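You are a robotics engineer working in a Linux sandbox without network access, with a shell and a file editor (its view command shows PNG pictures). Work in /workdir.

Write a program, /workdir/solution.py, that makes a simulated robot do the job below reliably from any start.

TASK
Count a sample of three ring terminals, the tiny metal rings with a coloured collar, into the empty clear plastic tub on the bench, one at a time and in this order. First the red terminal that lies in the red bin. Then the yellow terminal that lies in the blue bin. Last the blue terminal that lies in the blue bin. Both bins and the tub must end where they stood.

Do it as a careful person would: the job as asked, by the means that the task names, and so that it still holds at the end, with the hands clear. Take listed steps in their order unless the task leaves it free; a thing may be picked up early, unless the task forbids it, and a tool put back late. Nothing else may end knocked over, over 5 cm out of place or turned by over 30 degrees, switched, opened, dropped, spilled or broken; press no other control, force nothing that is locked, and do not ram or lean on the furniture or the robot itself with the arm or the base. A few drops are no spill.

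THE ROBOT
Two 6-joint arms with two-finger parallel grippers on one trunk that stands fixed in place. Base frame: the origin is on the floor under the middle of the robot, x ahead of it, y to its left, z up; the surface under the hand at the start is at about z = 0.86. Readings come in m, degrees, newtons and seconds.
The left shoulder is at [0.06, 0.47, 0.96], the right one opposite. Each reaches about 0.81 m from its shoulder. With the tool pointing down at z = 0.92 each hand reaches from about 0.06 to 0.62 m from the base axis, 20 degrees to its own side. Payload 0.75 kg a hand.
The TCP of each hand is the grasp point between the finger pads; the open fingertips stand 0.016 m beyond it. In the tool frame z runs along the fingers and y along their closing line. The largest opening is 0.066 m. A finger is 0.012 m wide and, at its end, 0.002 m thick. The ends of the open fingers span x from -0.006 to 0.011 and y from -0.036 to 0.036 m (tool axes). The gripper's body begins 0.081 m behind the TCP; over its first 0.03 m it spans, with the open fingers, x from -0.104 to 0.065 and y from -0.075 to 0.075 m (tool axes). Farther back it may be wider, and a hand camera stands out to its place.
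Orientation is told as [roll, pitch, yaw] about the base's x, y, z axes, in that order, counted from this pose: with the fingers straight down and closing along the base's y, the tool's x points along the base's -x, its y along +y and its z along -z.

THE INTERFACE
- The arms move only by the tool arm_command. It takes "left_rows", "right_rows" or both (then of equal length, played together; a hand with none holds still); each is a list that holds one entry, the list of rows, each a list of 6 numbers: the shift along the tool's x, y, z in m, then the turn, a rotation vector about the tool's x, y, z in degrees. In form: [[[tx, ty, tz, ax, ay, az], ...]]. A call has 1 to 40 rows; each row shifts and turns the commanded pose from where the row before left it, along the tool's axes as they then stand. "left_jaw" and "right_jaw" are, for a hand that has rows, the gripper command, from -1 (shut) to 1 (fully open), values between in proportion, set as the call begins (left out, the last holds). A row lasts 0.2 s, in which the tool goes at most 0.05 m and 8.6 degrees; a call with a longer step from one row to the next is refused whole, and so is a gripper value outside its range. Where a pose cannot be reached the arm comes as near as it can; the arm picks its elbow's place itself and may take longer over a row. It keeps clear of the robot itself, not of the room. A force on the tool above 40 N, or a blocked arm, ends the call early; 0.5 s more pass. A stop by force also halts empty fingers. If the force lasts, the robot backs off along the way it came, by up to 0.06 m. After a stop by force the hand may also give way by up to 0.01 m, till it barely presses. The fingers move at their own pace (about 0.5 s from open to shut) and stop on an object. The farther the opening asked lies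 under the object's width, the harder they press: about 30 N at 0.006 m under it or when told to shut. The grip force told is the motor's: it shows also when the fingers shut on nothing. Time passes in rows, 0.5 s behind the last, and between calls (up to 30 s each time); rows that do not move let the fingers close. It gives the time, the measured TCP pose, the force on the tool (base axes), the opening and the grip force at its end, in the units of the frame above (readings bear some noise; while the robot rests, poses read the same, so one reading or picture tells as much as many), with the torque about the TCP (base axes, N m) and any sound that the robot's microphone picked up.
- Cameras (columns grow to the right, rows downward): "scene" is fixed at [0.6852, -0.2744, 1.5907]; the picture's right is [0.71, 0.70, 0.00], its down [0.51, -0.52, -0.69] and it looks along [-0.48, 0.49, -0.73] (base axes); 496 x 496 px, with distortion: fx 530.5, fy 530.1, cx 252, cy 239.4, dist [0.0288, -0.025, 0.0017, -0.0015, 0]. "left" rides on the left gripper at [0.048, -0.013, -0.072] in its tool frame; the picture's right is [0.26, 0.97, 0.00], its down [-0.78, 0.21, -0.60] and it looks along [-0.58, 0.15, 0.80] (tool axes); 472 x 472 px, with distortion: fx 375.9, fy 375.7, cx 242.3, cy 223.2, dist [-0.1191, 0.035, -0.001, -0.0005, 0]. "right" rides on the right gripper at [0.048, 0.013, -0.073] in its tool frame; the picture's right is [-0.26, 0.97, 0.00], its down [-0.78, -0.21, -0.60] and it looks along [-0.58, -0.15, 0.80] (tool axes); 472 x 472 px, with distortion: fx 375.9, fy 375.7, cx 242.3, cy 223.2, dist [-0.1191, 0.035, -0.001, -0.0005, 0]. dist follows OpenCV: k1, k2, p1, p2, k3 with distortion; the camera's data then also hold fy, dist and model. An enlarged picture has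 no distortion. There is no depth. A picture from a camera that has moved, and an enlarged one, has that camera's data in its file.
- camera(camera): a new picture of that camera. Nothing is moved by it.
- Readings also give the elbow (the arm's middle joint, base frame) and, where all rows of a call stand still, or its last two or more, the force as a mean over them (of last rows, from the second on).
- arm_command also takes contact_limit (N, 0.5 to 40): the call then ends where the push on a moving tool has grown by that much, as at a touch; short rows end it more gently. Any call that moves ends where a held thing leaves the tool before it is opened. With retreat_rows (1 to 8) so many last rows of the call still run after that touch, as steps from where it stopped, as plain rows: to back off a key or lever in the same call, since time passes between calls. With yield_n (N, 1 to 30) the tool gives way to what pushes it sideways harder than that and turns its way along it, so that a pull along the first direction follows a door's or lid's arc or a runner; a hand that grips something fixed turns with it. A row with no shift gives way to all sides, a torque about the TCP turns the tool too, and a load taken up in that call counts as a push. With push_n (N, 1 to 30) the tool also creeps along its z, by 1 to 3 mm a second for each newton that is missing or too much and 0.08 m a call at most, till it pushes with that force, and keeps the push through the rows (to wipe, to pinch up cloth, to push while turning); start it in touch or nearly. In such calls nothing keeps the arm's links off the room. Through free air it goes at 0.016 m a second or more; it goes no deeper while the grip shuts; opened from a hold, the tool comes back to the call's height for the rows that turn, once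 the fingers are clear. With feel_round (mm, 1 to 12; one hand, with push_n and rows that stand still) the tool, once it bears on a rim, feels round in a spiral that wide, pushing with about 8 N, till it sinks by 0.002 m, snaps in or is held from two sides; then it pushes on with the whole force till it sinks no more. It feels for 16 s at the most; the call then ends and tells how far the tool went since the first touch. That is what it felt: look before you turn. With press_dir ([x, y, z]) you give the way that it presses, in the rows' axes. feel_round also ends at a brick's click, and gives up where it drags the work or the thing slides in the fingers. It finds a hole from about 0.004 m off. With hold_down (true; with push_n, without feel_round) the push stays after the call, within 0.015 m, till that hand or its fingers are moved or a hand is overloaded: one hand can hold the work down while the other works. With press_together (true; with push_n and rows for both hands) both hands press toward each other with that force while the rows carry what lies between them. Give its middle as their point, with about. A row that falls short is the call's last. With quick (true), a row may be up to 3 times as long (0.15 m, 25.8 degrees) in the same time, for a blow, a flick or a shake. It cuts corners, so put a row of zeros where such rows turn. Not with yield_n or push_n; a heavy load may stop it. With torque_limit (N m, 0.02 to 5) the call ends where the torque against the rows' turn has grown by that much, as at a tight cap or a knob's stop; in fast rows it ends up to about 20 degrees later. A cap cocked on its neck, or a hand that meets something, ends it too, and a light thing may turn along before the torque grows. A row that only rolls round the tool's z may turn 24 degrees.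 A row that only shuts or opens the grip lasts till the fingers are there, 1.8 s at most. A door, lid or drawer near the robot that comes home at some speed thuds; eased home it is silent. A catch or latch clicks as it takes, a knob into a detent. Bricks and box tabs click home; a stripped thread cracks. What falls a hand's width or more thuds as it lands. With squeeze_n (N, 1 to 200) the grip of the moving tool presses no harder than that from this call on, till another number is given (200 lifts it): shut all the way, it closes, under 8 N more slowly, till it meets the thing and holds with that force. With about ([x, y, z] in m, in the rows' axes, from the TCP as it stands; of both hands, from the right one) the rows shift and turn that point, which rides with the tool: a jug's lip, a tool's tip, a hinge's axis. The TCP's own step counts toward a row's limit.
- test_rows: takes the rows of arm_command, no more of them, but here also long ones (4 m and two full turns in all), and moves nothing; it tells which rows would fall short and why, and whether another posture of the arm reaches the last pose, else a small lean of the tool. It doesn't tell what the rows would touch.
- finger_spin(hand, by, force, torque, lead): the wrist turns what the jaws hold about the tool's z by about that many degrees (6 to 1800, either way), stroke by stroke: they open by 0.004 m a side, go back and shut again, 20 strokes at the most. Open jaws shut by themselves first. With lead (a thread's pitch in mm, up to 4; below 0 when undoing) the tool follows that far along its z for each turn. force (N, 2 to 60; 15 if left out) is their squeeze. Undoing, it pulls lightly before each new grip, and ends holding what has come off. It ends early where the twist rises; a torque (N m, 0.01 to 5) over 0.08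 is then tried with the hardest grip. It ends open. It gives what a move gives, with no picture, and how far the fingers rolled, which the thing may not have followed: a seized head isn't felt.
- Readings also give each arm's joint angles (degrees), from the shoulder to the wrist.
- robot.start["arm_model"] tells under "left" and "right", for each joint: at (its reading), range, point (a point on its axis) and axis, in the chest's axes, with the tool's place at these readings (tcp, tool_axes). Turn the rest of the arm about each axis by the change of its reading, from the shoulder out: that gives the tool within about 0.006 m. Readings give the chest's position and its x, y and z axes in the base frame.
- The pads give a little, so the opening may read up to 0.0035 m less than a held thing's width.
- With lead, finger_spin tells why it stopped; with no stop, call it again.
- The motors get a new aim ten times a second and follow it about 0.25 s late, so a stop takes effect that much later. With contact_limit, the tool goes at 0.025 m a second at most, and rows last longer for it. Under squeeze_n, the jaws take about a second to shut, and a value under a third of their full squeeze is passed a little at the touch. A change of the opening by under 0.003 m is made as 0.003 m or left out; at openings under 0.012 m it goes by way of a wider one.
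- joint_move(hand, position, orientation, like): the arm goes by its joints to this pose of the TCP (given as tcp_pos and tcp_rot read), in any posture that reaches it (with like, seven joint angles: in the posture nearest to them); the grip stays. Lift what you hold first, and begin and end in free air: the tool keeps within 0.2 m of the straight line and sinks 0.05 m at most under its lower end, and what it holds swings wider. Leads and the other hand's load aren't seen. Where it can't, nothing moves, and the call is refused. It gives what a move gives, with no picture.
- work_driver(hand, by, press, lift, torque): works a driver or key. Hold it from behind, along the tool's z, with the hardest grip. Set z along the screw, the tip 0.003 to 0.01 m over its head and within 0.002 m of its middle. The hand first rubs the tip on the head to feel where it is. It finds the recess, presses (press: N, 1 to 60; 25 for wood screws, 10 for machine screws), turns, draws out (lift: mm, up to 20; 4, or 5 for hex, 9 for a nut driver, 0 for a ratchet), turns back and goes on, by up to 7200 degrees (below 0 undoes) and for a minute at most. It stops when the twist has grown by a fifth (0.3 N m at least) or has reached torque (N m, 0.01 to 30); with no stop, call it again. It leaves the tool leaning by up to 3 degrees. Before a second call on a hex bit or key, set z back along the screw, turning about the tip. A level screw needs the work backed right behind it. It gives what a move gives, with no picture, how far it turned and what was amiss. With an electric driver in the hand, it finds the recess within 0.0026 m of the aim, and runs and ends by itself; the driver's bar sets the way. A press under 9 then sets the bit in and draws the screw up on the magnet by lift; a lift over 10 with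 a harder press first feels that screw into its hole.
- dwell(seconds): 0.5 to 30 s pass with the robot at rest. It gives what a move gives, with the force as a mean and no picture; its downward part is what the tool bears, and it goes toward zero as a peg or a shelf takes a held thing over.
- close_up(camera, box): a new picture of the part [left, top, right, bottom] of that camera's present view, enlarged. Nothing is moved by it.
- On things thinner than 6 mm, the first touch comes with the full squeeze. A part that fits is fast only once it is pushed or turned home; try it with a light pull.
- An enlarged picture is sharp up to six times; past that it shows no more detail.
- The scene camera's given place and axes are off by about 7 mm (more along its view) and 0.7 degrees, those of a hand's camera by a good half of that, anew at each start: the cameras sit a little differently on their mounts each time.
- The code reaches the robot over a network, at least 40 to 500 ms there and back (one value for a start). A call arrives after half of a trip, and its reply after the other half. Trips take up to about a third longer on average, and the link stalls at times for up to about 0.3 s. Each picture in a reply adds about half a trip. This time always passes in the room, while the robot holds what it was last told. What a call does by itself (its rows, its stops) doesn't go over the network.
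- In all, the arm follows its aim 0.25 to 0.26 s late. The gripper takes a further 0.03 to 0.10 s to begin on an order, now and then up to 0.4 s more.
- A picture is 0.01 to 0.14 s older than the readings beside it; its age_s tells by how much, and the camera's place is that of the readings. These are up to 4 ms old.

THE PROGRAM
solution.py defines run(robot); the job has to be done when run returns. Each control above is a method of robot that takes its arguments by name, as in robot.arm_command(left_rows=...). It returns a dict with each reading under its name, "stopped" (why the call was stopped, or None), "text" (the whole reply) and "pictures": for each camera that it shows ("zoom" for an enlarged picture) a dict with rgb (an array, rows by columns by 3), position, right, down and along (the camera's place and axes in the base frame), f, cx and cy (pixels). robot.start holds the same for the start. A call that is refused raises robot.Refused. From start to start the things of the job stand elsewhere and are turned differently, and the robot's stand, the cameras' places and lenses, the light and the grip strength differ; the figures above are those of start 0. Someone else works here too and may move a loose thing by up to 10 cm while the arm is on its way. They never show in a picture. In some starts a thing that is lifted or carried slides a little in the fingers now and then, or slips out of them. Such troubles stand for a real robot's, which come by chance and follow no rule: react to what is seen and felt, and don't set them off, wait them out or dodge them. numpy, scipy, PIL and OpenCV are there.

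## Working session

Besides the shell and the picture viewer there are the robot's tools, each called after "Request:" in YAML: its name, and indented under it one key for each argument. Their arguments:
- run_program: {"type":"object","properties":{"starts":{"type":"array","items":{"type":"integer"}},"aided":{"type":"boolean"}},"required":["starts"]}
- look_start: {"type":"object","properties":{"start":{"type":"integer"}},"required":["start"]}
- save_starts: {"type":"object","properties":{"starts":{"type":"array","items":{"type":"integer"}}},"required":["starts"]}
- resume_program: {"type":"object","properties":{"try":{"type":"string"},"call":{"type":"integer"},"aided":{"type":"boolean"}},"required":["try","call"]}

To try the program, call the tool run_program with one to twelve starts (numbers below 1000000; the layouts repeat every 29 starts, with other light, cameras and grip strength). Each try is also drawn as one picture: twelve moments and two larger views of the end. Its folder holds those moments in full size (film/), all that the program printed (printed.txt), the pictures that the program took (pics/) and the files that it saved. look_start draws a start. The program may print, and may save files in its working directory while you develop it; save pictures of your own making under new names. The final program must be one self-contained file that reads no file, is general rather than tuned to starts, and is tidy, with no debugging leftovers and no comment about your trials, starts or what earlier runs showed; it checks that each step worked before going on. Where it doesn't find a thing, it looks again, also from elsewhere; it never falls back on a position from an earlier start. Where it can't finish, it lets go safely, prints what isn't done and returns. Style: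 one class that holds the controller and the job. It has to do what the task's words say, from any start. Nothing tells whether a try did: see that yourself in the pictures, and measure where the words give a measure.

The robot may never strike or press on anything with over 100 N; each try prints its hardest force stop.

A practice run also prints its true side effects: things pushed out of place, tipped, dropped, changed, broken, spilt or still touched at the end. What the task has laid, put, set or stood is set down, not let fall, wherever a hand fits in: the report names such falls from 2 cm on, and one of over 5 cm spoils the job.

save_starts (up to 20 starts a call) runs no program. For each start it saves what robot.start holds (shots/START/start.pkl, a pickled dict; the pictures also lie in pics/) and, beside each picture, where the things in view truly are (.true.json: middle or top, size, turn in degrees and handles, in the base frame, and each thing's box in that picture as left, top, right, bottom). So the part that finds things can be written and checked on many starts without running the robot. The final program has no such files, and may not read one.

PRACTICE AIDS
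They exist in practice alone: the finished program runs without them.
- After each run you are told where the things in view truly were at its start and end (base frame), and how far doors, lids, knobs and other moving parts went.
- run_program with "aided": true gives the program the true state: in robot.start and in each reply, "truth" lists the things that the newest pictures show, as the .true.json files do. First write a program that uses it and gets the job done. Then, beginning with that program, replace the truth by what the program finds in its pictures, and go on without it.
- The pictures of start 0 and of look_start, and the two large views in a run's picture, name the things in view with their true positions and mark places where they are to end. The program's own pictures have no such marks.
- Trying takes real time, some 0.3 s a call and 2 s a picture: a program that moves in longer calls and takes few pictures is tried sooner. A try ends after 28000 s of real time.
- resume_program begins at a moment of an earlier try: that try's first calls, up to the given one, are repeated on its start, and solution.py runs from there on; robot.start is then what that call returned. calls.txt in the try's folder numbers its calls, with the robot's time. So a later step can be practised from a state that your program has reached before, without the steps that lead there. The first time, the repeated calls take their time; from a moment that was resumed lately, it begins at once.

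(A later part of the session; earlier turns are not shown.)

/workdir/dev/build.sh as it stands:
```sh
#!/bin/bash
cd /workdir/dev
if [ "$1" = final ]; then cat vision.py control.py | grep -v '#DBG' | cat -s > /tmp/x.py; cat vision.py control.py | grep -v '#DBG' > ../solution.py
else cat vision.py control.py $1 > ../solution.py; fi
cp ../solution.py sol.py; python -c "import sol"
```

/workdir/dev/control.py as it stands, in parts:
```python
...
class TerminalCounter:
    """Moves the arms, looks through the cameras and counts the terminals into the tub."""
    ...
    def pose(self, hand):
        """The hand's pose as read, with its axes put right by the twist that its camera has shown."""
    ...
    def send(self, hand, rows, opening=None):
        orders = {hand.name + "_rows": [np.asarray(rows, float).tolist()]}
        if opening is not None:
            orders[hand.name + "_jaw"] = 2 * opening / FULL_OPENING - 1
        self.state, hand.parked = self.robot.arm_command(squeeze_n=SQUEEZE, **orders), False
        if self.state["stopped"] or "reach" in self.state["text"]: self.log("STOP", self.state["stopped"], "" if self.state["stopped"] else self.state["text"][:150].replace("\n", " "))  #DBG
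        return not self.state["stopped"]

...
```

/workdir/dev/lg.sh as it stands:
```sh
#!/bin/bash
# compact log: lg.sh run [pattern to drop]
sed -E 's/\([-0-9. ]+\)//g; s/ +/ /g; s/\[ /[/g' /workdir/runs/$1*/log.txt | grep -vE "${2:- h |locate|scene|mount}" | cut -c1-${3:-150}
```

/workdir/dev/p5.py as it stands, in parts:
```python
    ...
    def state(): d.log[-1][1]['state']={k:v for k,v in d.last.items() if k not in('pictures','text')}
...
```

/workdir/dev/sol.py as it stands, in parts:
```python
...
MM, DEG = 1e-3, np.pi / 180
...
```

```bash
cd /workdir/dev; ./lg.sh 021_start4 '^$' 200 | head -75
```

```text
8 scene blue bin [366.7 -223.1 860. ] -0.1 [30, 30, 30, 30, 13]
11 mount right [4. -1.9 -1.2] 57.2
11 locate blue bin r [357.9 -213.9 859.6] moved [-8.8 9.3 -0.4] drift -2.4 twist [-4. -2.7 2.4] s 23 41
11 locate blue bin r [358.3 -214.4 859.7] moved [0.4 -0.6 0.1] drift 0.0 twist [-4.2 -2.8 2.3] s 25 41
11 scene red bin [369.6 212. 860. ] -0.2 [29, 29, 19, 16, 15]
19 mount left [-3.4 1.8 3.2] 66.3
19 locate red bin l [364.7 220.7 860.1] moved [-5. 8.7 0.1] drift -0.7 twist [0.8 -1.1 0.7] s 31 50
19 scene tub [317. 35.1 860. ] 81.1 [8]
22 locate tub l [317.5 42. 858.2] moved [0.5 6.9 -1.8] drift 0.3 twist [0.4 -2.4 0.4] s 37 83
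25 locate red bin l [365.1 221.9 862.3] moved [0.5 1.2 2.2] drift -0.4 twist [1.4 -1.7 0.8] s 33 55
25 scan l [364.7 220.7] red [358. 222. 866.] 2 r0 q71 red [279. 292. 860.] -84 r0 q40? red [277. 242. 866.] 94 r-138 q35?
25 grasp [-4.6 0.2 4. ] 0.0 [1.7 0. 0. ] gap 12.5 open 18.0 score 9.6
39 h 114.0 shift [1.2 -0.4 0. ] -0.9 r 0.0 q 71 48
41 h 54.2 shift [0.2 0.2 0. ] 0.1 r 0.0 q 73 48
43 h 19.3 shift [-0.1 -0. -0.2] 0.2 r 0.0 q 75 48
49 at [-1.1 0.3 -1.5] [-0.4 0.2 -0. ]51 grip 5.9
60 locate tub l [317.3 42.4 857.6] moved [-0.2 0.4 -0.6] drift 0.7 twist [0.1 -2.1 0.2] s 26 59
60 release [-0.1 3.1 6.9] [-8.9 -1.5 2.6] gap 12.7
63 locate tub l [317.9 41.7 859. ] moved [0.6 -0.6 1.4] drift 1.1 twist [-0.1 -2.4 -0.9] s 11 29
72 at [-0.4 -0.9 0.3] [0.2 0.1 0.1]
83 locate tub l [317.1 42. 858.7] moved [-0.8 0.2 -0.3] drift -1.1 twist [0.1 -2.4 0.2] s 36 82
83 scan l [317.9 41.7] red [317. 40. 863.] -9 r0 q47
96 locate blue bin r [358.3 -213.7 862. ] moved [-0. 0.7 2.3] drift 0.1 twist [-4.2 -2.8 2.3] s 31 54
96 scan r [358.3 -214.4] yellow [350. -234. 866.] -1 r0 q69 blue [350. -195. 866.] 4 r0 q55 blue [270. -251. 866.] 90 r0 q36?
96 grasp [-6.1 -20.1 4. ] 0.0 [-0.9 0. 0. ] gap 12.5 open 18.0 score 9.7
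111 h 110.3 shift [5.7 0.2 0. ] -0.9 r 0.0 q 70 48
113 h 59.7 shift [1.5 -0.9 0. ] -1.0 r 0.0 q 71 48
115 lost sight at 20.0
122 locate blue bin r [359. -214.3 861.9] moved [0.7 -0.6 -0.2] drift -0.2 twist [-4.2 -3.2 2.4] s 32 54
122 scan r [358.3 -213.7] yellow [294. -271. 866.] 13 r0 q72 blue [351. -195. 866.] 2 r0 q59 blue [272. -207. 866.] -96 r0 q29?
122 grasp [-61.9 -55.1 9.1] -180.0 [193.1 -25.5 25.5] gap 4.2 open 13.0 score -19.1
146 h 89.4 shift [8.4 3.9 0. ] -1.6 r 0.0 q 70 48
148 h 36.3 shift [-1. 0.3 0. ] -1.2 r 0.0 q 68 48
152 STOP stopped in row 1 (right hand): the force on the tool passed its limit at 40 N (the readings are from after the stop); the commanded pose is now the measured one 
162 locate blue bin r [346.2 -228.9 862. ] moved [-12.8 -14.5 0.1] drift -0.8 twist [-4.3 -2.5 3.3] s 28 49
162 scan r [359. -214.3] yellow [280. -286. 866.] 14 r0 q72 blue [338. -209. 866.] 1 r0 q59 blue [255. -281. 860.] -91 r138 q39?
162 grasp [-59.8 -55.2 9.1] -180.0 [193.9 -25.5 25.5] gap 4.0 open 13.0 score -20.1
186 h 93.5 shift [7.7 4. 0. ] -2.2 r 0.0 q 69 48
189 h 35.6 shift [-0.2 0.7 0. ] -1.4 r 0.0 q 64 48
192 STOP stopped in row 1 (right hand): the force on the tool passed its limit at 40 N (the readings are from after the stop); the commanded pose is now the measured one 
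202 locate blue bin r [332.7 -240. 862.5] moved [-13.5 -11.1 0.5] drift -0.3 twist [-4.5 -2.7 3.6] s 28 47
202 scan r [346.2 -228.9] yellow [268. -298. 866.] 14 r0 q72 blue [325. -220. 866.] 0 r0 q64 blue [243. -287. 860.] 87 r0 q36?
202 grasp [-59.2 -55.6 9.1] -180.0 [193.8 -25.5 25.5] gap 3.6 open 13.0 score -21.2
225 h 92.5 shift [7.3 4.6 0. ] -2.2 r 0.0 q 68 48
228 h 37.2 shift [0.6 1.6 0. ] -1.4 r 0.0 q 65 48
231 STOP stopped in row 1 (right hand): the force on the tool passed its limit at 40 N (the readings are from after the stop); the commanded pose is now the measured one 
241 locate blue bin r [320.9 -250.5 863.8] moved [-11.8 -10.6 1.3] drift -1.1 twist [-5. -2.5 4.7] s 29 49
241 scan r [332.7 -240. ] yellow [256. -309. 868.] 14 r0 q72 blue [313. -232. 868.] 1 r0 q57 blue [233. -296. 868.] 88 r0 q40?
241 grasp [-58.5 -56.3 9.1] -180.0 [194.2 -25.5 25.5] gap 2.9 open 13.0 score -23.2
265 h 92.2 shift [8.6 5.3 0. ] -2.7 r 0.0 q 68 48
267 h 39.0 shift [0.4 2.5 0. ] -1.4 r 0.0 q 65 48
270 STOP stopped in row 1 (right hand): the force on the tool passed its limit at 40 N (the readings are from after the stop); the commanded pose is now the measured one 
280 locate blue bin r [314.6 -257.2 864.3] moved [-6.3 -6.6 0.6] drift 0.4 twist [-5.3 -3.1 4.3] s 29 50
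280 scan r [320.9 -250.5] yellow [250. -316. 868.] 14 r0 q72 blue [307. -238. 868.] -2 r0 q60 blue [226. -288. 868.] 91 r0 q33
280 grasp [-58.9 -56.5 9.1] -180.0 [193.8 -25.5 25.5] gap 2.7 open 13.0 score -23.9
303 h 93.5 shift [8.4 6. 0. ] -2.9 r 0.0 q 68 48
305 h 40.6 shift [0.7 2.7 0. ] -1.1 r 0.0 q 63 48
308 STOP stopped in row 1 (right hand): the force on the tool passed its limit at 44 N (the readings are from after the stop); the commanded pose is now the measured one 
318 locate blue bin r [307.9 -260.7 863.5] moved [-6.7 -3.5 -0.8] drift 0.0 twist [-4.6 -3.1 4.2] s 29 51
318 scan r [314.6 -257.2] yellow [243. -318. 868.] 14 r0 q72 blue [300. -242. 868.] 1 r0 q65 blue [219. -294. 868.] -89 r-138 q39?
318 grasp [-59. -55.8 9.1] -180.0 [193.8 -25.5 25.5] gap 3.4 open 13.0 score -21.9
340 h 94.0 shift [8.1 5.1 0. ] -3.1 r 0.0 q 68 48
342 h 40.2 shift [0.3 1.5 0. ] -1.3 r 0.0 q 65 48
345 STOP stopped in row 1 (right hand): the force on the tool passed its limit at 46 N (the readings are from after the stop); the commanded pose is now the measured one 
355 locate blue bin r [300.2 -265.6 863.4] moved [-7.7 -4.9 -0.1] drift -0.8 twist [-4.5 -3.2 5. ] s 29 51
355 scan r [307.9 -260.7] yellow [235. -323. 867.] 14 r0 q72 blue [292. -247. 867.] 1 r0 q63 blue [212. -323. 867.] 95 r0 q31
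355 grasp [-59.1 -55.9 9.1] -180.0 [193.9 -25.5 25.5] gap 3.3 open 13.0 score -22.1
377 h 92.7 shift [7.7 4.8 0. ] -2.8 r 0.0 q 68 48
379 h 42.6 shift [0. 1.6 0. ] -1.2 r 0.0 q 65 48
381 STOP stopped in row 2 (right hand): the force on the tool passed its limit at 40 N (the readings are from after the stop); the commanded pose is now the measured one 
392 locate blue bin r [295.1 -269.4 863.7] moved [-5. -3.8 0.3] drift -0.1 twist [-4.6 -3.3 5.1] s 29 50
392 scan r [300.2 -265.6] yellow [230. -327. 868.] 14 r0 q72 blue [288. -251. 868.] 3 r0 q63 blue [207. -300. 868.] 91 r0 q32
392 grasp [-59.1 -55.9 9.1] -180.0 [193.8 -25.5 25.5] gap 3.3 open 13.0 score -22.1
416 h 93.4 shift [8.4 5.2 0. ] -3.0 r 0.0 q 68 48
418 h 45.5 shift [-0. 1.4 0. ] -0.8 r 0.0 q 65 48
```

```bash
cd /workdir/dev; python dv.py 021_start4:96,115,122,146,148,162; ls ../runs/021_start4/film
```

```text
00_0s.png
01_16s.png
02_47s.png
03_65s.png
04_93s.png
05_119s.png
06_180s.png
07_220s.png
08_298s.png
09_353s.png
10_478s.png
11_556s.png
```

View /workdir/m.png

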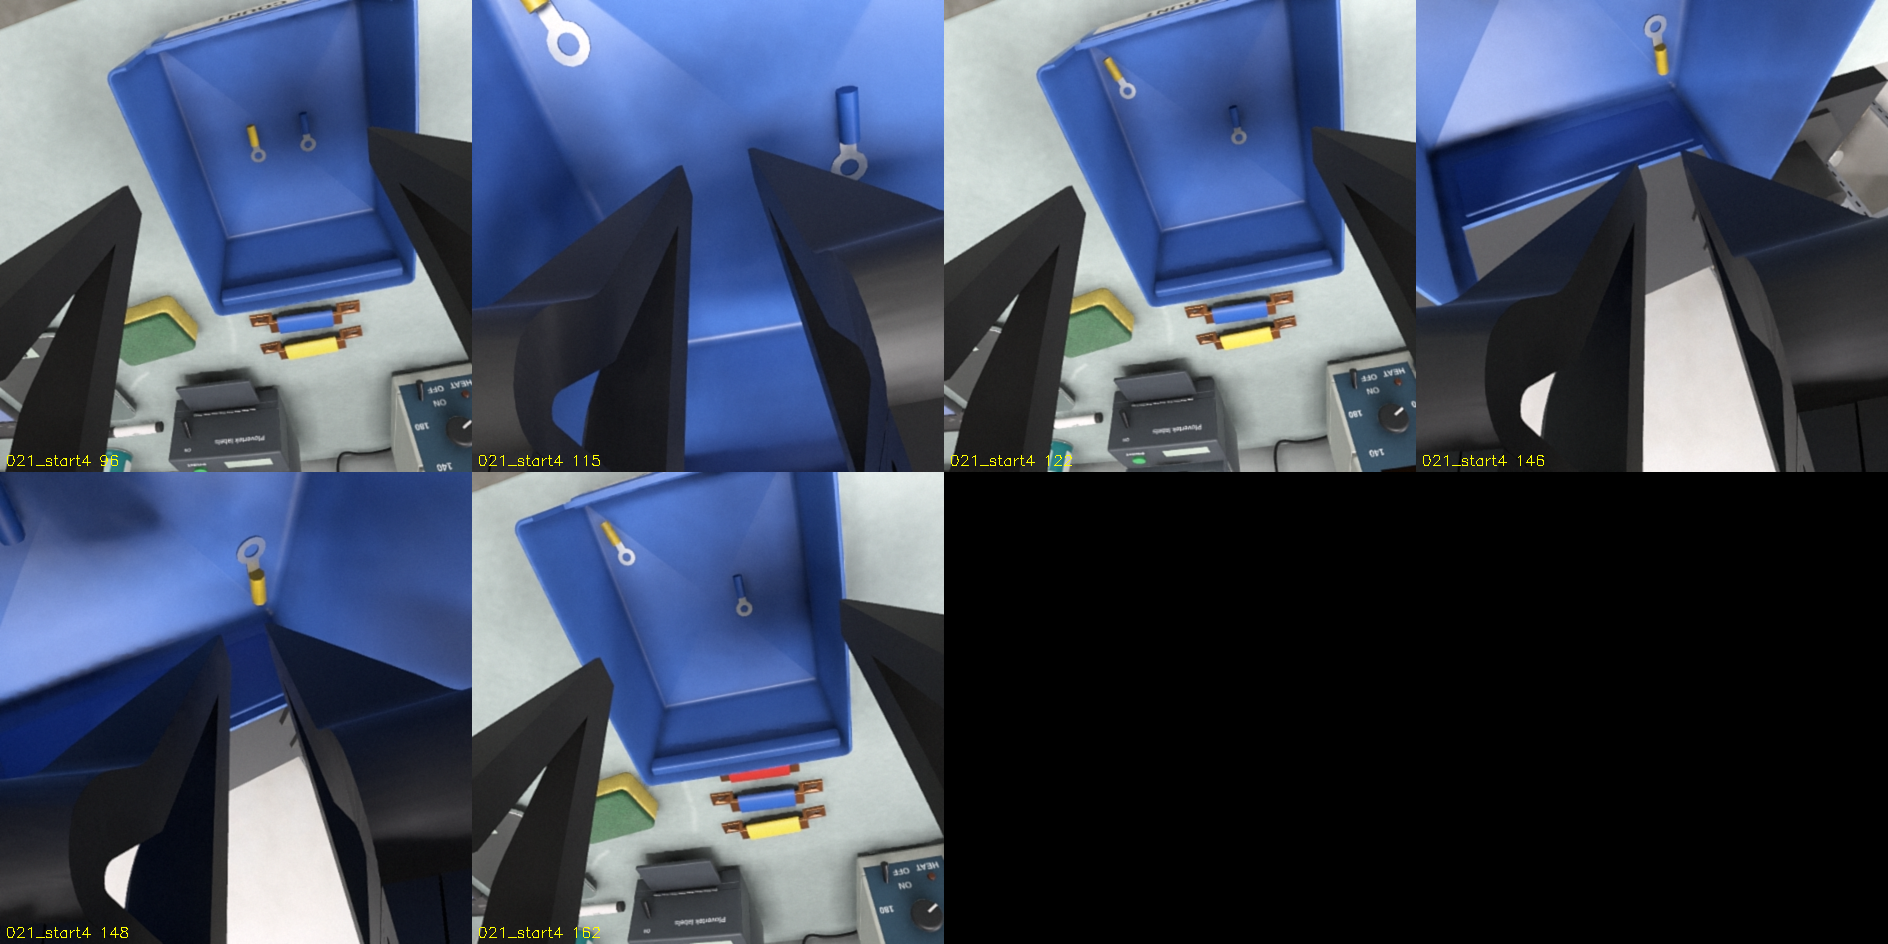

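View /workdir/runs/021_start4/film.png

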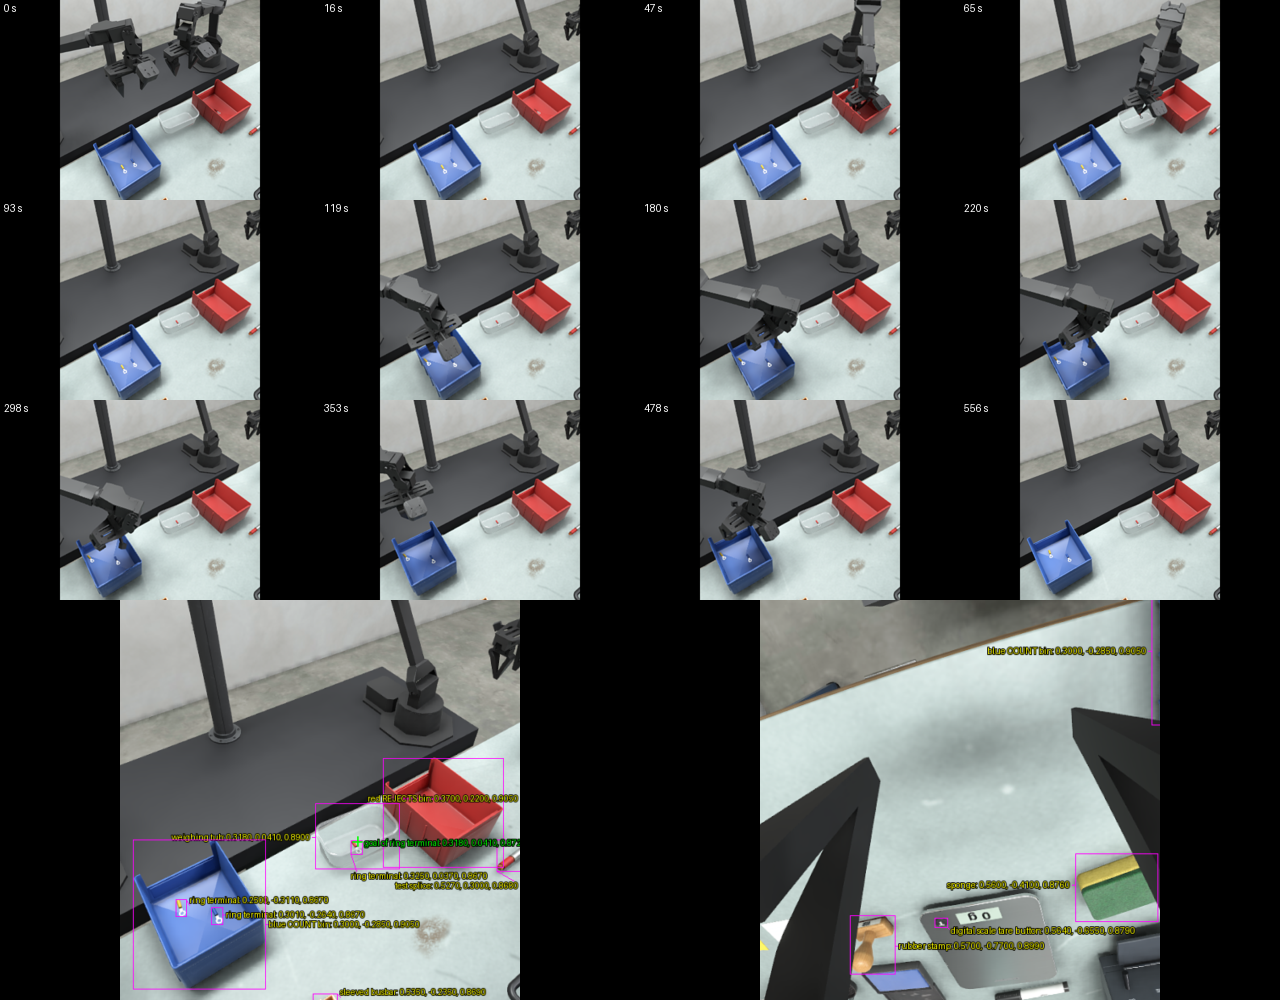

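```bash
cd /workdir/dev; awk '$2>140 && $2<158' ../runs/021_start4/calls.txt; cat > p12.py <<'E'

def run(robot):
    c = TerminalCounter(robot)
    hand = c.hands[1]
    def report(tag):
        r = robot.camera(camera="scene")
        T = r["truth"]; T = sum(T.values(), []) if isinstance(T, dict) else T
        b = [t for t in T if "COUNT" in t["name"]][0]
        print(tag, np.round(c.pose(hand)[:3] / MM), np.round(c.pose(hand)[3:] / DEG), "F", np.round(c.state["right_force"]), "T", np.round(c.state["right_torque"], 1), "bin", np.round(np.array(b["centre"]) / MM), b["yaw"])
    c.send(hand, np.zeros((1, 6)))
    report("start")
    print(c.state["text"][-700:])
    for k in range(11):
        ok = c.send(hand, [[0, 0, 0.005, 0, 0, 0]])
        report(k)
        if not ok: break
    robot.close_up(camera="scene", box=[0, 150, 250, 400])
    robot.camera(camera="right")
E
./build.sh p12.py
```

```text
83 140.4 s arm_command
84 145.2 s arm_command
85 146.2 s arm_command
86 146.2 s camera
87 148.3 s arm_command
88 148.4 s camera
89 150.1 s arm_command
90 150.8 s arm_command
91 151.6 s arm_command
92 153.2 s arm_command
```

Request:
resume_program:
  try: "runs/021_start4"
  call: 87
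  aided: true

```text
start 4: the program ran to its end; ended at 157 s after 22 calls; force stops 1, the hardest at 40 N; side effects: none; picture: runs/022_start4/film.png
truly, at the start (base frame, m): ring terminal middle [0.371, 0.22, 0.867], turned -90.0 degrees; weighing tub middle [0.319, 0.04, 0.89], turned -98.0 degrees; ring terminal middle [0.37, -0.24, 0.867], turned -90.0 degrees; ring terminal middle [0.37, -0.2, 0.867], turned -90.0 degrees; blue COUNT bin middle [0.37, -0.22, 0.905], turned -90.0 degrees; red REJECTS bin middle [0.37, 0.22, 0.905], turned -90.0 degrees; sleeved busbar middle [0.535, -0.235, 0.869], turned -92.0 degrees; press lever middle [0.618, 0.294, 1.14], turned to -0.0 degrees (shut 0.0, open 70.0); sleeved busbar middle [0.587, -0.235, 0.869], turned -92.0 degrees; test splice middle [0.527, 0.3, 0.868], turned -89.0 degrees; press ram middle [0.615, 0.33, 1.015], slid to -0.0 (shut 0.0, open 0.038)
truly, at the end (base frame, m): ring terminal middle [0.325, 0.037, 0.867], turned -98.0 degrees; weighing tub middle [0.318, 0.041, 0.89], turned -98.0 degrees; ring terminal middle [0.3, -0.288, 0.867], turned -76.0 degrees; ring terminal middle [0.357, -0.212, 0.867], turned -89.0 degrees; blue COUNT bin middle [0.357, -0.232, 0.905], turned -89.0 degrees; sleeved busbar middle [0.535, -0.235, 0.869], turned -92.0 degrees; test splice middle [0.527, 0.45, 0.868], turned -94.0 degrees; red REJECTS bin middle [0.37, 0.22, 0.905], turned -90.0 degrees; test splice middle [0.527, 0.3, 0.868], turned -89.0 degrees; press ram middle [0.615, 0.33, 1.015], slid to -0.0 (shut 0.0, open 0.038); oven switch middle [0.729, -0.112, 0.902], turned to -25.0 degrees (shut -25.0, open 25.0); press lever middle [0.618, 0.294, 1.14], turned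 to -0.0 degrees (shut 0.0, open 70.0); oven temperature dial middle [0.725, -0.085, 0.96], turned to 0.0 degrees (shut 0.0, open 240.0)
truly, parts that move: press lever turns from 0 (shut) to 70 (open) degrees: -0 at the start, -0 to -0 on the way, -0 at the end; press ram slides from 0 (shut) to 38 (open) mm: -0 at the start, -0 to -0 on the way, -0 at the end; oven tray slides from 0 (shut) to 165 (open) mm: 0 at the start, 0 to 0 on the way, 0 at the end; oven temperature dial turns from 0 (shut) to 240 (open) degrees: 0 at the start, 0 to 0 on the way, 0 at the end; oven switch turns from -25 (shut) to 25 (open) degrees: -25 at the start, -25 to -25 on the way, -25 at the end; printer switch turns from -25 (shut) to 25 (open) degrees: -25 at the start, -25 to -25 on the way, -25 at the end
start [ 326. -242.  907.] [-169.  -21.   30.] F [16. 14.  0.] T [-0.1  0.3  0. ] bin [ 369. -221.  905.] -90.0
 0.01, -0.11]
left_torque: [-0.02, 0.0, 0.05]
left_gripper_width: 0.0656
left_finger_force: 0.1
left_joint angles: [-14.6, -29.1, 0.0, 112.7, 2.1, 98.7, -14.7]
left_elbow: [-0.0311, 0.446, 1.2509]
right_tcp_pos: [0.3312, -0.2364, 0.9218]
right_tcp_rot: [17.3, -33.3, -174.2]
right_force: [15.7, 14.2, 0.2]
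right_mean force: [16.2, 14.32, 0.41]
right_torque: [-0.14, 0.27, 0.03]
right_gripper_width: 0.0119
right_finger_force: 0.1
right_joint angles: [39.4, 29.4, 0.0, 82.3, 2.5, 105.2, -151.8]
right_elbow: [0.2142, -0.3432, 1.1921]
right joints allow a turn about the tool's z of: [320.0, -20.0]
chest position: [-0.0001, 0.0001, 0.96]
chest axes: [[1.0, 0.0, 0.0], [0.0, 1.0, 0.0], [0.0, 0.0, 1.0]]
0 [ 325. -242.  906.] [-169.  -21.   30.] F [16. 15.  3.] T [ 0.   0.1 -0. ] bin [ 368. -222.  905.] -90.0
1 [ 324. -244.  905.] [-169.  -21.   29.] F [16. 14.  7.] T [ 0.2  0.1 -0.1] bin [ 367. -224.  905.] -89.0
2 [ 323. -245.  904.] [-169.  -20.   29.] F [16. 14. 10.] T [ 0.4  0.  -0.1] bin [ 365. -225.  905.] -89.0
3 [ 321. -246.  903.] [-169.  -20.   28.] F [16. 14. 14.] T [ 0.6 -0.1 -0.1] bin [ 364. -227.  905.] -89.0
4 [ 320. -247.  902.] [-169.  -19.   28.] F [16. 14. 17.] T [ 0.8 -0.1 -0.2] bin [ 362. -228.  905.] -89.0
5 [ 319. -247.  901.] [-169.  -19.   28.] F [16. 14. 21.] T [ 1.  -0.2 -0.2] bin [ 360. -229.  905.] -89.0
6 [ 317. -248.  900.] [-169.  -18.   27.] F [16. 13. 23.] T [ 1.2 -0.3 -0.3] bin [ 359. -231.  905.] -89.0
7 [ 317. -248.  898.] [-169.  -18.   27.] F [20. 16. 29.] T [ 1.6 -0.4 -0.4] bin [ 358. -231.  905.] -89.0
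8 [ 316. -248.  898.] [-168.  -17.   27.] F [-7. -6. -1.] T [ 0.5 -0.4  0. ] bin [ 357. -232.  905.] -89.0
```

```bash
cd /workdir; ls runs/022_start4/pics | tail; python - <<'E'
import cv2,glob
z=sorted(glob.glob('/workdir/runs/022_start4/pics/*zoom*.png'))[-1]
a=cv2.imread(z); print(a.shape)
cv2.imwrite('/workdir/m.png',cv2.resize(a,None,fx=2,fy=2,interpolation=cv2.INTER_CUBIC))
E
```

```text
122_scene.json
122_scene.png
124_scene.json
124_scene.png
126_scene.json
126_scene.png
127_zoom.json
127_zoom.png
128_right.json
128_right.png
(496, 496, 3)
```

View /workdir/m.png

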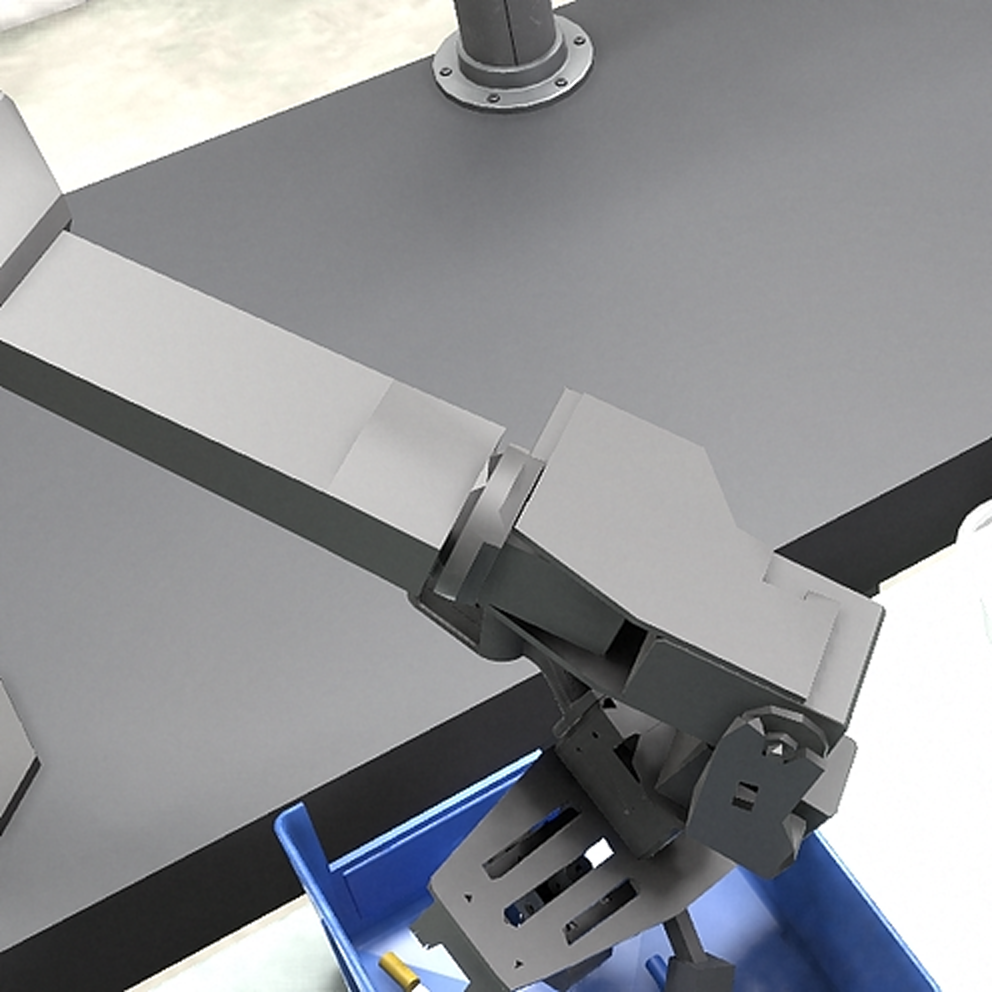

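```bash
cd /workdir/dev; for s in 3 5 6 7 8 9 16; do echo "== $s"; ./lg.sh "021_start$s" ' h |locate (red|blue)|scene|mount|scan|  at|^[0-9]+ at [^g]*$' 130 | sed -E 's/locate tub/tub/; s/drift [-0-9.]+ //'; done 2>&1 | grep -v ' tub [lr] ' | head -120
```

```text
== 3
28 grasp [-4.7 -0.1 4. ] 0.0 [0.6 0. 0. ] gap 12.5 open 18.0 score 9.6
57 at [-0.7 -0.3 -3.2] [-0.1 0.2 0.2]59 grip 6.0
70 release [0.1 3.1 6.9] [-13.7 2.1 2.1] gap 12.8
73 not located tub [9, 8, 7, 7]
78 release [0.1 3.1 6.9] [-13.7 2.1 2.1] gap 12.8
83 not located tub [7, 6]
120 grasp [-6. -20.1 4. ] 0.0 [-0.9 0. 0. ] gap 12.5 open 18.0 score 9.6
140 lost sight at 20.0
148 grasp [-69.9 -17. 5.7] 0.0 [-4.2 -3.1 11.6] gap 6.4 open 18.0 score 1.6
178 at [-1.5 -0.3 1.1] [0.4 -0.3 0.6]180 grip 6.0
190 release [-30. 0. 10.5] [-13.7 0. 0. ] gap 13.1
197 STOP stopped in row 2 (right hand): the held thing left the tool; the commanded pose is now the measured one 
199 STOP stopped in row 1 (right hand): the held thing left the tool; the commanded pose is now the measured one 
212 grasp [-5. 18.7 4. ] 0.0 [2.3 0. 0. ] gap 12.5 open 18.0 score 9.6
237 at [-1.6 -2.3 -0.6] [0.3 -0.7 0.7]239 grip 6.0
249 release [20.1 3.1 6.9] [-13.7 2.1 2.1] gap 12.8
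== 5
25 grasp [-4.6 0.3 4. ] 0.0 [1.1 0. 0. ] gap 12.5 open 18.0 score 9.6
50 at [-1.7 1.5 -1.8] [-0.3 0.3 0.7]52 grip 6.3
62 release [0.1 -3.1 6.8] [251.1 2.9 0.8] gap 12.8
65 not located tub [8, 8, 4, 2]
68 release [0.1 -3.1 6.8] [251.1 2.9 0.8] gap 12.8
72 not located tub [7, 2, 1]
105 grasp [-5.4 -20. 4. ] 0.0 [-0.4 0. 0. ] gap 12.5 open 18.0 score 9.6
129 at [-0.1 -0.2 -0.6] [0.5 -0.3 0. ]132 grip 5.9
141 release [-20.1 3.1 7. ] [71.1 -2.9 -0.8] gap 12.8
176 grasp [-5.3 19.9 4. ] 0.0 [1.9 0. 0. ] gap 12.5 open 18.0 score 9.6
201 at [-0.8 0.1 -1.3] [-0.1 0.1 0. ]203 grip 5.9
212 release [19.9 3.1 7. ] [71.1 -2.9 -0.8] gap 12.8
== 6
26 grasp [-4.8 0.2 4. ] 0.0 [2.8 0. 0. ] gap 12.5 open 18.0 score 9.7
42 lost sight at 55.0
50 grasp [23.9 56.7 6.9] -170.0 [92.5 20.3 -5.4] gap 5.9 open 18.0 score -4.3
78 at [0.8 0.1 0.1] [-0.2 -0.2 -0.1]81 grip 6.2
94 release [0. 0. 13.4] [-71.8 0. 0. ] gap 14.1
135 grasp [-5.8 -20.3 4. ] 0.0 [-1.4 0. 0. ] gap 12.5 open 18.0 score 9.7
160 at [-1.8 -1.4 -0.2] [-0.1 -0.4 0.3]162 grip 5.9
175 release [-20. 9. 19.4] [-71.8 10.4 -6. ] gap 13.1
215 grasp [-5.5 19.2 4. ] 0.0 [0.5 0. 0. ] gap 12.5 open 18.0 score 9.7
242 at [0.1 0.1 -0.9] [-0. -0. 0.3]244 grip 5.9
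256 release [20. -0. 9.2] [-71.8 5.4 -20.3] gap 11.7
== 7
36 grasp [-5.8 -0.4 4. ] 0.0 [3.3 0. 0. ] gap 12.5 open 18.0 score 9.7
60 at [0.1 0.1 -1.6] [-0.1 0.3 0.1]62 grip 6.1
72 release [-0.1 -3.1 6.7] [258.3 2.1 -2.1] gap 12.8
108 grasp [-4.1 -21.3 4. ] 0.0 [-0.5 0. 0. ] gap 12.5 open 18.0 score 9.6
126 lost sight at 20.0
134 grasp [-60.7 -2.9 4.3] 10.0 [-3.4 0. 3. ] gap 8.4 open 18.0 score 4.3
160 at [-0.2 -0.7 -0.5] [0.2 -0.1 0.5]162 grip 6.1
172 release [-20. -0. 7.1] [78.3 0. 0. ] gap 13.0
203 grasp [-4.8 19. 4. ] 0.0 [1.5 0. 0. ] gap 12.5 open 18.0 score 9.6
227 at [-2.3 -2. -0.9] [-0.1 -0.4 0.5]229 grip 6.1
240 release [30.1 3.1 6.8] [78.3 -1.5 2.6] gap 12.4
== 8
26 grasp [-5.2 -0.3 4. ] 0.0 [1. 0. 0.] gap 12.5 open 18.0 score 9.7
53 at [-1.2 0.4 -0.7] [0.2 0. -0. ]55 grip 6.2
65 release [0.1 3.1 6.9] [-14.6 2.1 2.1] gap 12.8
69 not located tub [2]
72 release [0.1 3.1 6.9] [-14.6 2.1 2.1] gap 12.8
77 not located tub []
115 grasp [-5.7 -19.8 4. ] 0.0 [-0.4 0. 0. ] gap 12.5 open 18.0 score 9.7
141 at [-0.5 -0.8 -0.5] [-0.5 -0.3 0.2]143 grip 5.9
153 release [-30.1 3.1 6.8] [-14.6 -1.5 2.6] gap 12.4
190 grasp [-5.5 19.3 4. ] 0.0 [1.6 0. 0. ] gap 12.5 open 18.0 score 9.6
216 at [-1.6 -0.5 -0.5] [0.3 -0.3 0.4]218 grip 6.2
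229 release [20.2 -3.1 7.3] [165.4 4.2 -4.2] gap 12.4
239 not located tub [4, 3]
243 release [20.3 3.1 7.5] [-14.6 9. 0. ] gap 12.3
== 9
28 grasp [-5.3 -0.2 4. ] 0.0 [2.8 0. 0. ] gap 12.5 open 18.0 score 9.7
55 at [-0.8 1.5 -0.9] [-0.5 0.3 0.2]57 grip 6.0
68 release [-0.1 3.1 6.9] [7.4 -2.1 2.1] gap 12.8
112 grasp [-5.7 -20.4 4. ] 0.0 [-0.2 0. 0. ] gap 12.5 open 18.0 score 9.6
139 at [-1. -0.1 -0.7] [-0.1 -0.3 0.2]141 grip 6.2
151 release [-20.1 3.1 6.8] [7.4 -2.1 2.1] gap 12.7
185 grasp [-5.5 20.2 4. ] 0.0 [-2. 0. 0.] gap 12.5 open 18.0 score 9.5
212 at [-0.7 -1.5 -0.7] [0.3 -0.3 0.2]214 grip 6.0
226 release [20.1 3.1 7. ] [7.4 1.5 2.6] gap 12.8
== 16
26 grasp [-4.9 -0.3 4. ] 0.0 [1.3 0. 0. ] gap 12.5 open 18.0 score 9.7
52 at [-1.1 0.7 -0.3] [-0.5 0.1 0.2]54 grip 6.3
64 release [0.1 -3.1 6.9] [263.8 2.6 1.5] gap 12.8
108 grasp [-5.5 -20.8 4. ] 0.0 [-1. 0. 0.] gap 12.5 open 18.0 score 9.7
132 at [0.3 -0.9 0.4] [-0.1 -0.5 -0.2]134 grip 6.3
146 release [20. -6. 19.4] [83.8 15.6 -9. ] gap 6.7
178 grasp [-4.7 19.2 4. ] 0.0 [-0.8 0. 0. ] gap 12.5 open 18.0 score 9.6
203 at [-1.3 -0.6 -0. ] [0.3 -0.4 0.4]205 grip 6.3
217 release [39.9 -8.7 20. ] [83.8 20.3 5.4] gap 6.3
```

```bash
cd /workdir/dev; ./lg.sh 021_start3 '^$' 170 | awk '$1>175 && $1<215'; echo; ./lg.sh 021_start8 ' h |scene|mount|locate (red|blue)' 150; python dv.py 021_start3:190,195,197,206 021_start8:65,69,77,80
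```

```text
178 at [-1.5 -0.3 1.1] [0.4 -0.3 0.6]180 grip 6.0
190 locate tub r [284. 14.9 857.3] moved [2.5 10.3 1.7] drift 1.7 twist [0. -1.2 -4.9] s 29 55
190 release [-30. 0. 10.5] [-13.7 0. 0. ] gap 13.1
195 locate tub r [284.6 14.9 856.3] moved [0.7 -0. -1. ] drift 0.6 twist [0.1 -1. -5.5] s 17 30
197 STOP stopped in row 2 (right hand): the held thing left the tool; the commanded pose is now the measured one 
199 STOP stopped in row 1 (right hand): the held thing left the tool; the commanded pose is now the measured one 
204 locate tub r [281.7 13.7 857.6] moved [-2.9 -1.2 1.3] drift 0.2 twist [0.2 -0.1 -5.7] s 35 81
204 scan r [284.6 14.9] red [283. 10. 862.] -13 r0 q57 yellow [283. -25. 862.] -32 r0 q39
212 locate blue bin r [317. -220.4 860.3] moved [-0.4 -1. 0.3] drift -2.5 twist [-0.7 0.4 -3.2] s 33 57
212 scan r [317.4 -219.4] blue [310. -202. 864.] 2 r0 q52 blue [229. -259. 864.] -87 r0 q31? blue [229. -249. 864.] 85 r0 q28?
212 grasp [-5. 18.7 4. ] 0.0 [2.3 0. 0. ] gap 12.5 open 18.0 score 9.6

23 locate tub l [299.8 49.5 858.2] moved [-0.2 1.3 -1.8] drift -0.5 twist [-1.9 0.7 1.7] s 37 81
26 scan l [371.3 225.6] red [365. 225. 863.] 1 r0 q55 red [285. 279. 863.] 86 r0 q40? red [287. 305. 860.] 84 r138 q38?
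26 grasp [-5.2 -0.3 4. ] 0.0 [1. 0. 0.] gap 12.5 open 18.0 score 9.7
53 at [-1.2 0.4 -0.7] [0.2 0. -0. ]55 grip 6.2
65 locate tub l [304. 45.1 858.1] moved [4.2 -4.4 -0.1] drift -1.1 twist [-4.7 -3.9 1.9] s 14 35
65 locate tub l [304.3 44.7 858.4] moved [0.3 -0.4 0.3] drift 0.2 twist [-4.8 -4. 1.7] s 16 35
65 release [0.1 3.1 6.9] [-14.6 2.1 2.1] gap 12.8
69 not located tub [2]
72 locate tub l [309.7 39.9 858.9] moved [5.5 -4.8 0.5] drift -0.1 twist [-7.7 -9.9 1.7] s 11 35
72 locate tub l [309.9 38.8 858.9] moved [0.2 -1.1 0. ] drift 0.2 twist [-8.2 -10. 1.6] s 15 35
72 release [0.1 3.1 6.9] [-14.6 2.1 2.1] gap 12.8
77 not located tub []
89 at [-0.2 -0.9 2.2] [-0.4 0.1 0.1]
100 locate tub l [316.4 42. 857.9] moved [6.5 3.2 -1.1] drift 3.0 twist [-1.8 0. -1.2] s 37 81
100 locate tub l [314.4 41.7 858. ] moved [-1.9 -0.3 0.1] drift 0.2 twist [-1.8 0.5 -1.4] s 47 81
100 scan l [309.9 38.8] red [312. 37. 862.] -17 r0 q35
115 scan r [366.1 -216.1] yellow [360. -235. 864.] -0 r0 q60 blue [361. -196. 864.] 0 r0 q49 blue [280. -261. 860.] -92 r0 q29?
115 grasp [-5.7 -19.8 4. ] 0.0 [-0.4 0. 0. ] gap 12.5 open 18.0 score 9.7
141 at [-0.5 -0.8 -0.5] [-0.5 -0.3 0.2]143 grip 5.9
153 locate tub r [309.4 45.2 858.7] moved [-5. 3.5 0.7] drift 1.4 twist [-0.7 -0.2 -4. ] s 20 41
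153 release [-30.1 3.1 6.8] [-14.6 -1.5 2.6] gap 12.4
157 locate tub r [309.7 44.3 855.2] moved [0.3 -0.9 -3.5] drift 0.8 twist [-1.5 0.1 -4.8] s 13 24
170 at [-1. -0.6 0.2] [0.3 0.1 0. ]
182 locate tub r [306.6 44. 859.2] moved [-3.2 -0.2 4. ] drift 0.1 twist [-0.6 1.1 -4.9] s 34 81
182 scan r [309.7 44.3] red [304. 40. 863.] -18 r0 q42 yellow [297. 16. 863.] -14 r0 q34
190 scan r [368.5 -215.5] blue [359. -197. 864.] 2 r0 q53 blue [278. -251. 860.] 87 r0 q35? blue [278. -262. 860.] -92 r138 q35?
190 grasp [-5.5 19.3 4. ] 0.0 [1.6 0. 0. ] gap 12.5 open 18.0 score 9.6
216 at [-1.6 -0.5 -0.5] [0.3 -0.3 0.4]218 grip 6.2
229 locate tub r [307.9 44.3 858.4] moved [1.3 0.2 -0.7] drift 2.7 twist [-0.9 0.4 -5.2] s 20 39
229 release [20.2 -3.1 7.3] [165.4 4.2 -4.2] gap 12.4
239 not located tub [4, 3]
243 locate tub r [305.1 51. 860.8] moved [-2.8 6.8 2.4] drift 0.1 twist [1.7 6.1 -5.2] s 15 40
243 locate tub r [304.9 51.2 860.9] moved [-0.2 0.2 0.1] drift -0.0 twist [1.8 6.1 -5.2] s 17 41
243 release [20.3 3.1 7.5] [-14.6 9. 0. ] gap 12.3
253 locate tub r [297.7 47.7 856.6] moved [-7.2 -3.5 -4.3] drift -0.1 twist [0.4 5.8 -5.2] s 12 25
267 at [0.7 2.8 -0.1] [0. 0.7 -0.1]
281 locate tub r [303.9 38.3 857.9] moved [6.3 -9.4 1.2] drift 0.2 twist [-0.9 1.3 -5.4] s 33 88
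281 locate tub r [304. 38.2 858. ] moved [0. -0.1 0.1] drift 0.0 twist [-0.9 1.3 -5.4] s 34 88
281 scan r [297.7 47.7] blue [300. 66. 862.] -15 r0 q40 red [302. 35. 862.] -17 r0 q38 yellow [294. 11. 862.] -16 r0 q35
```

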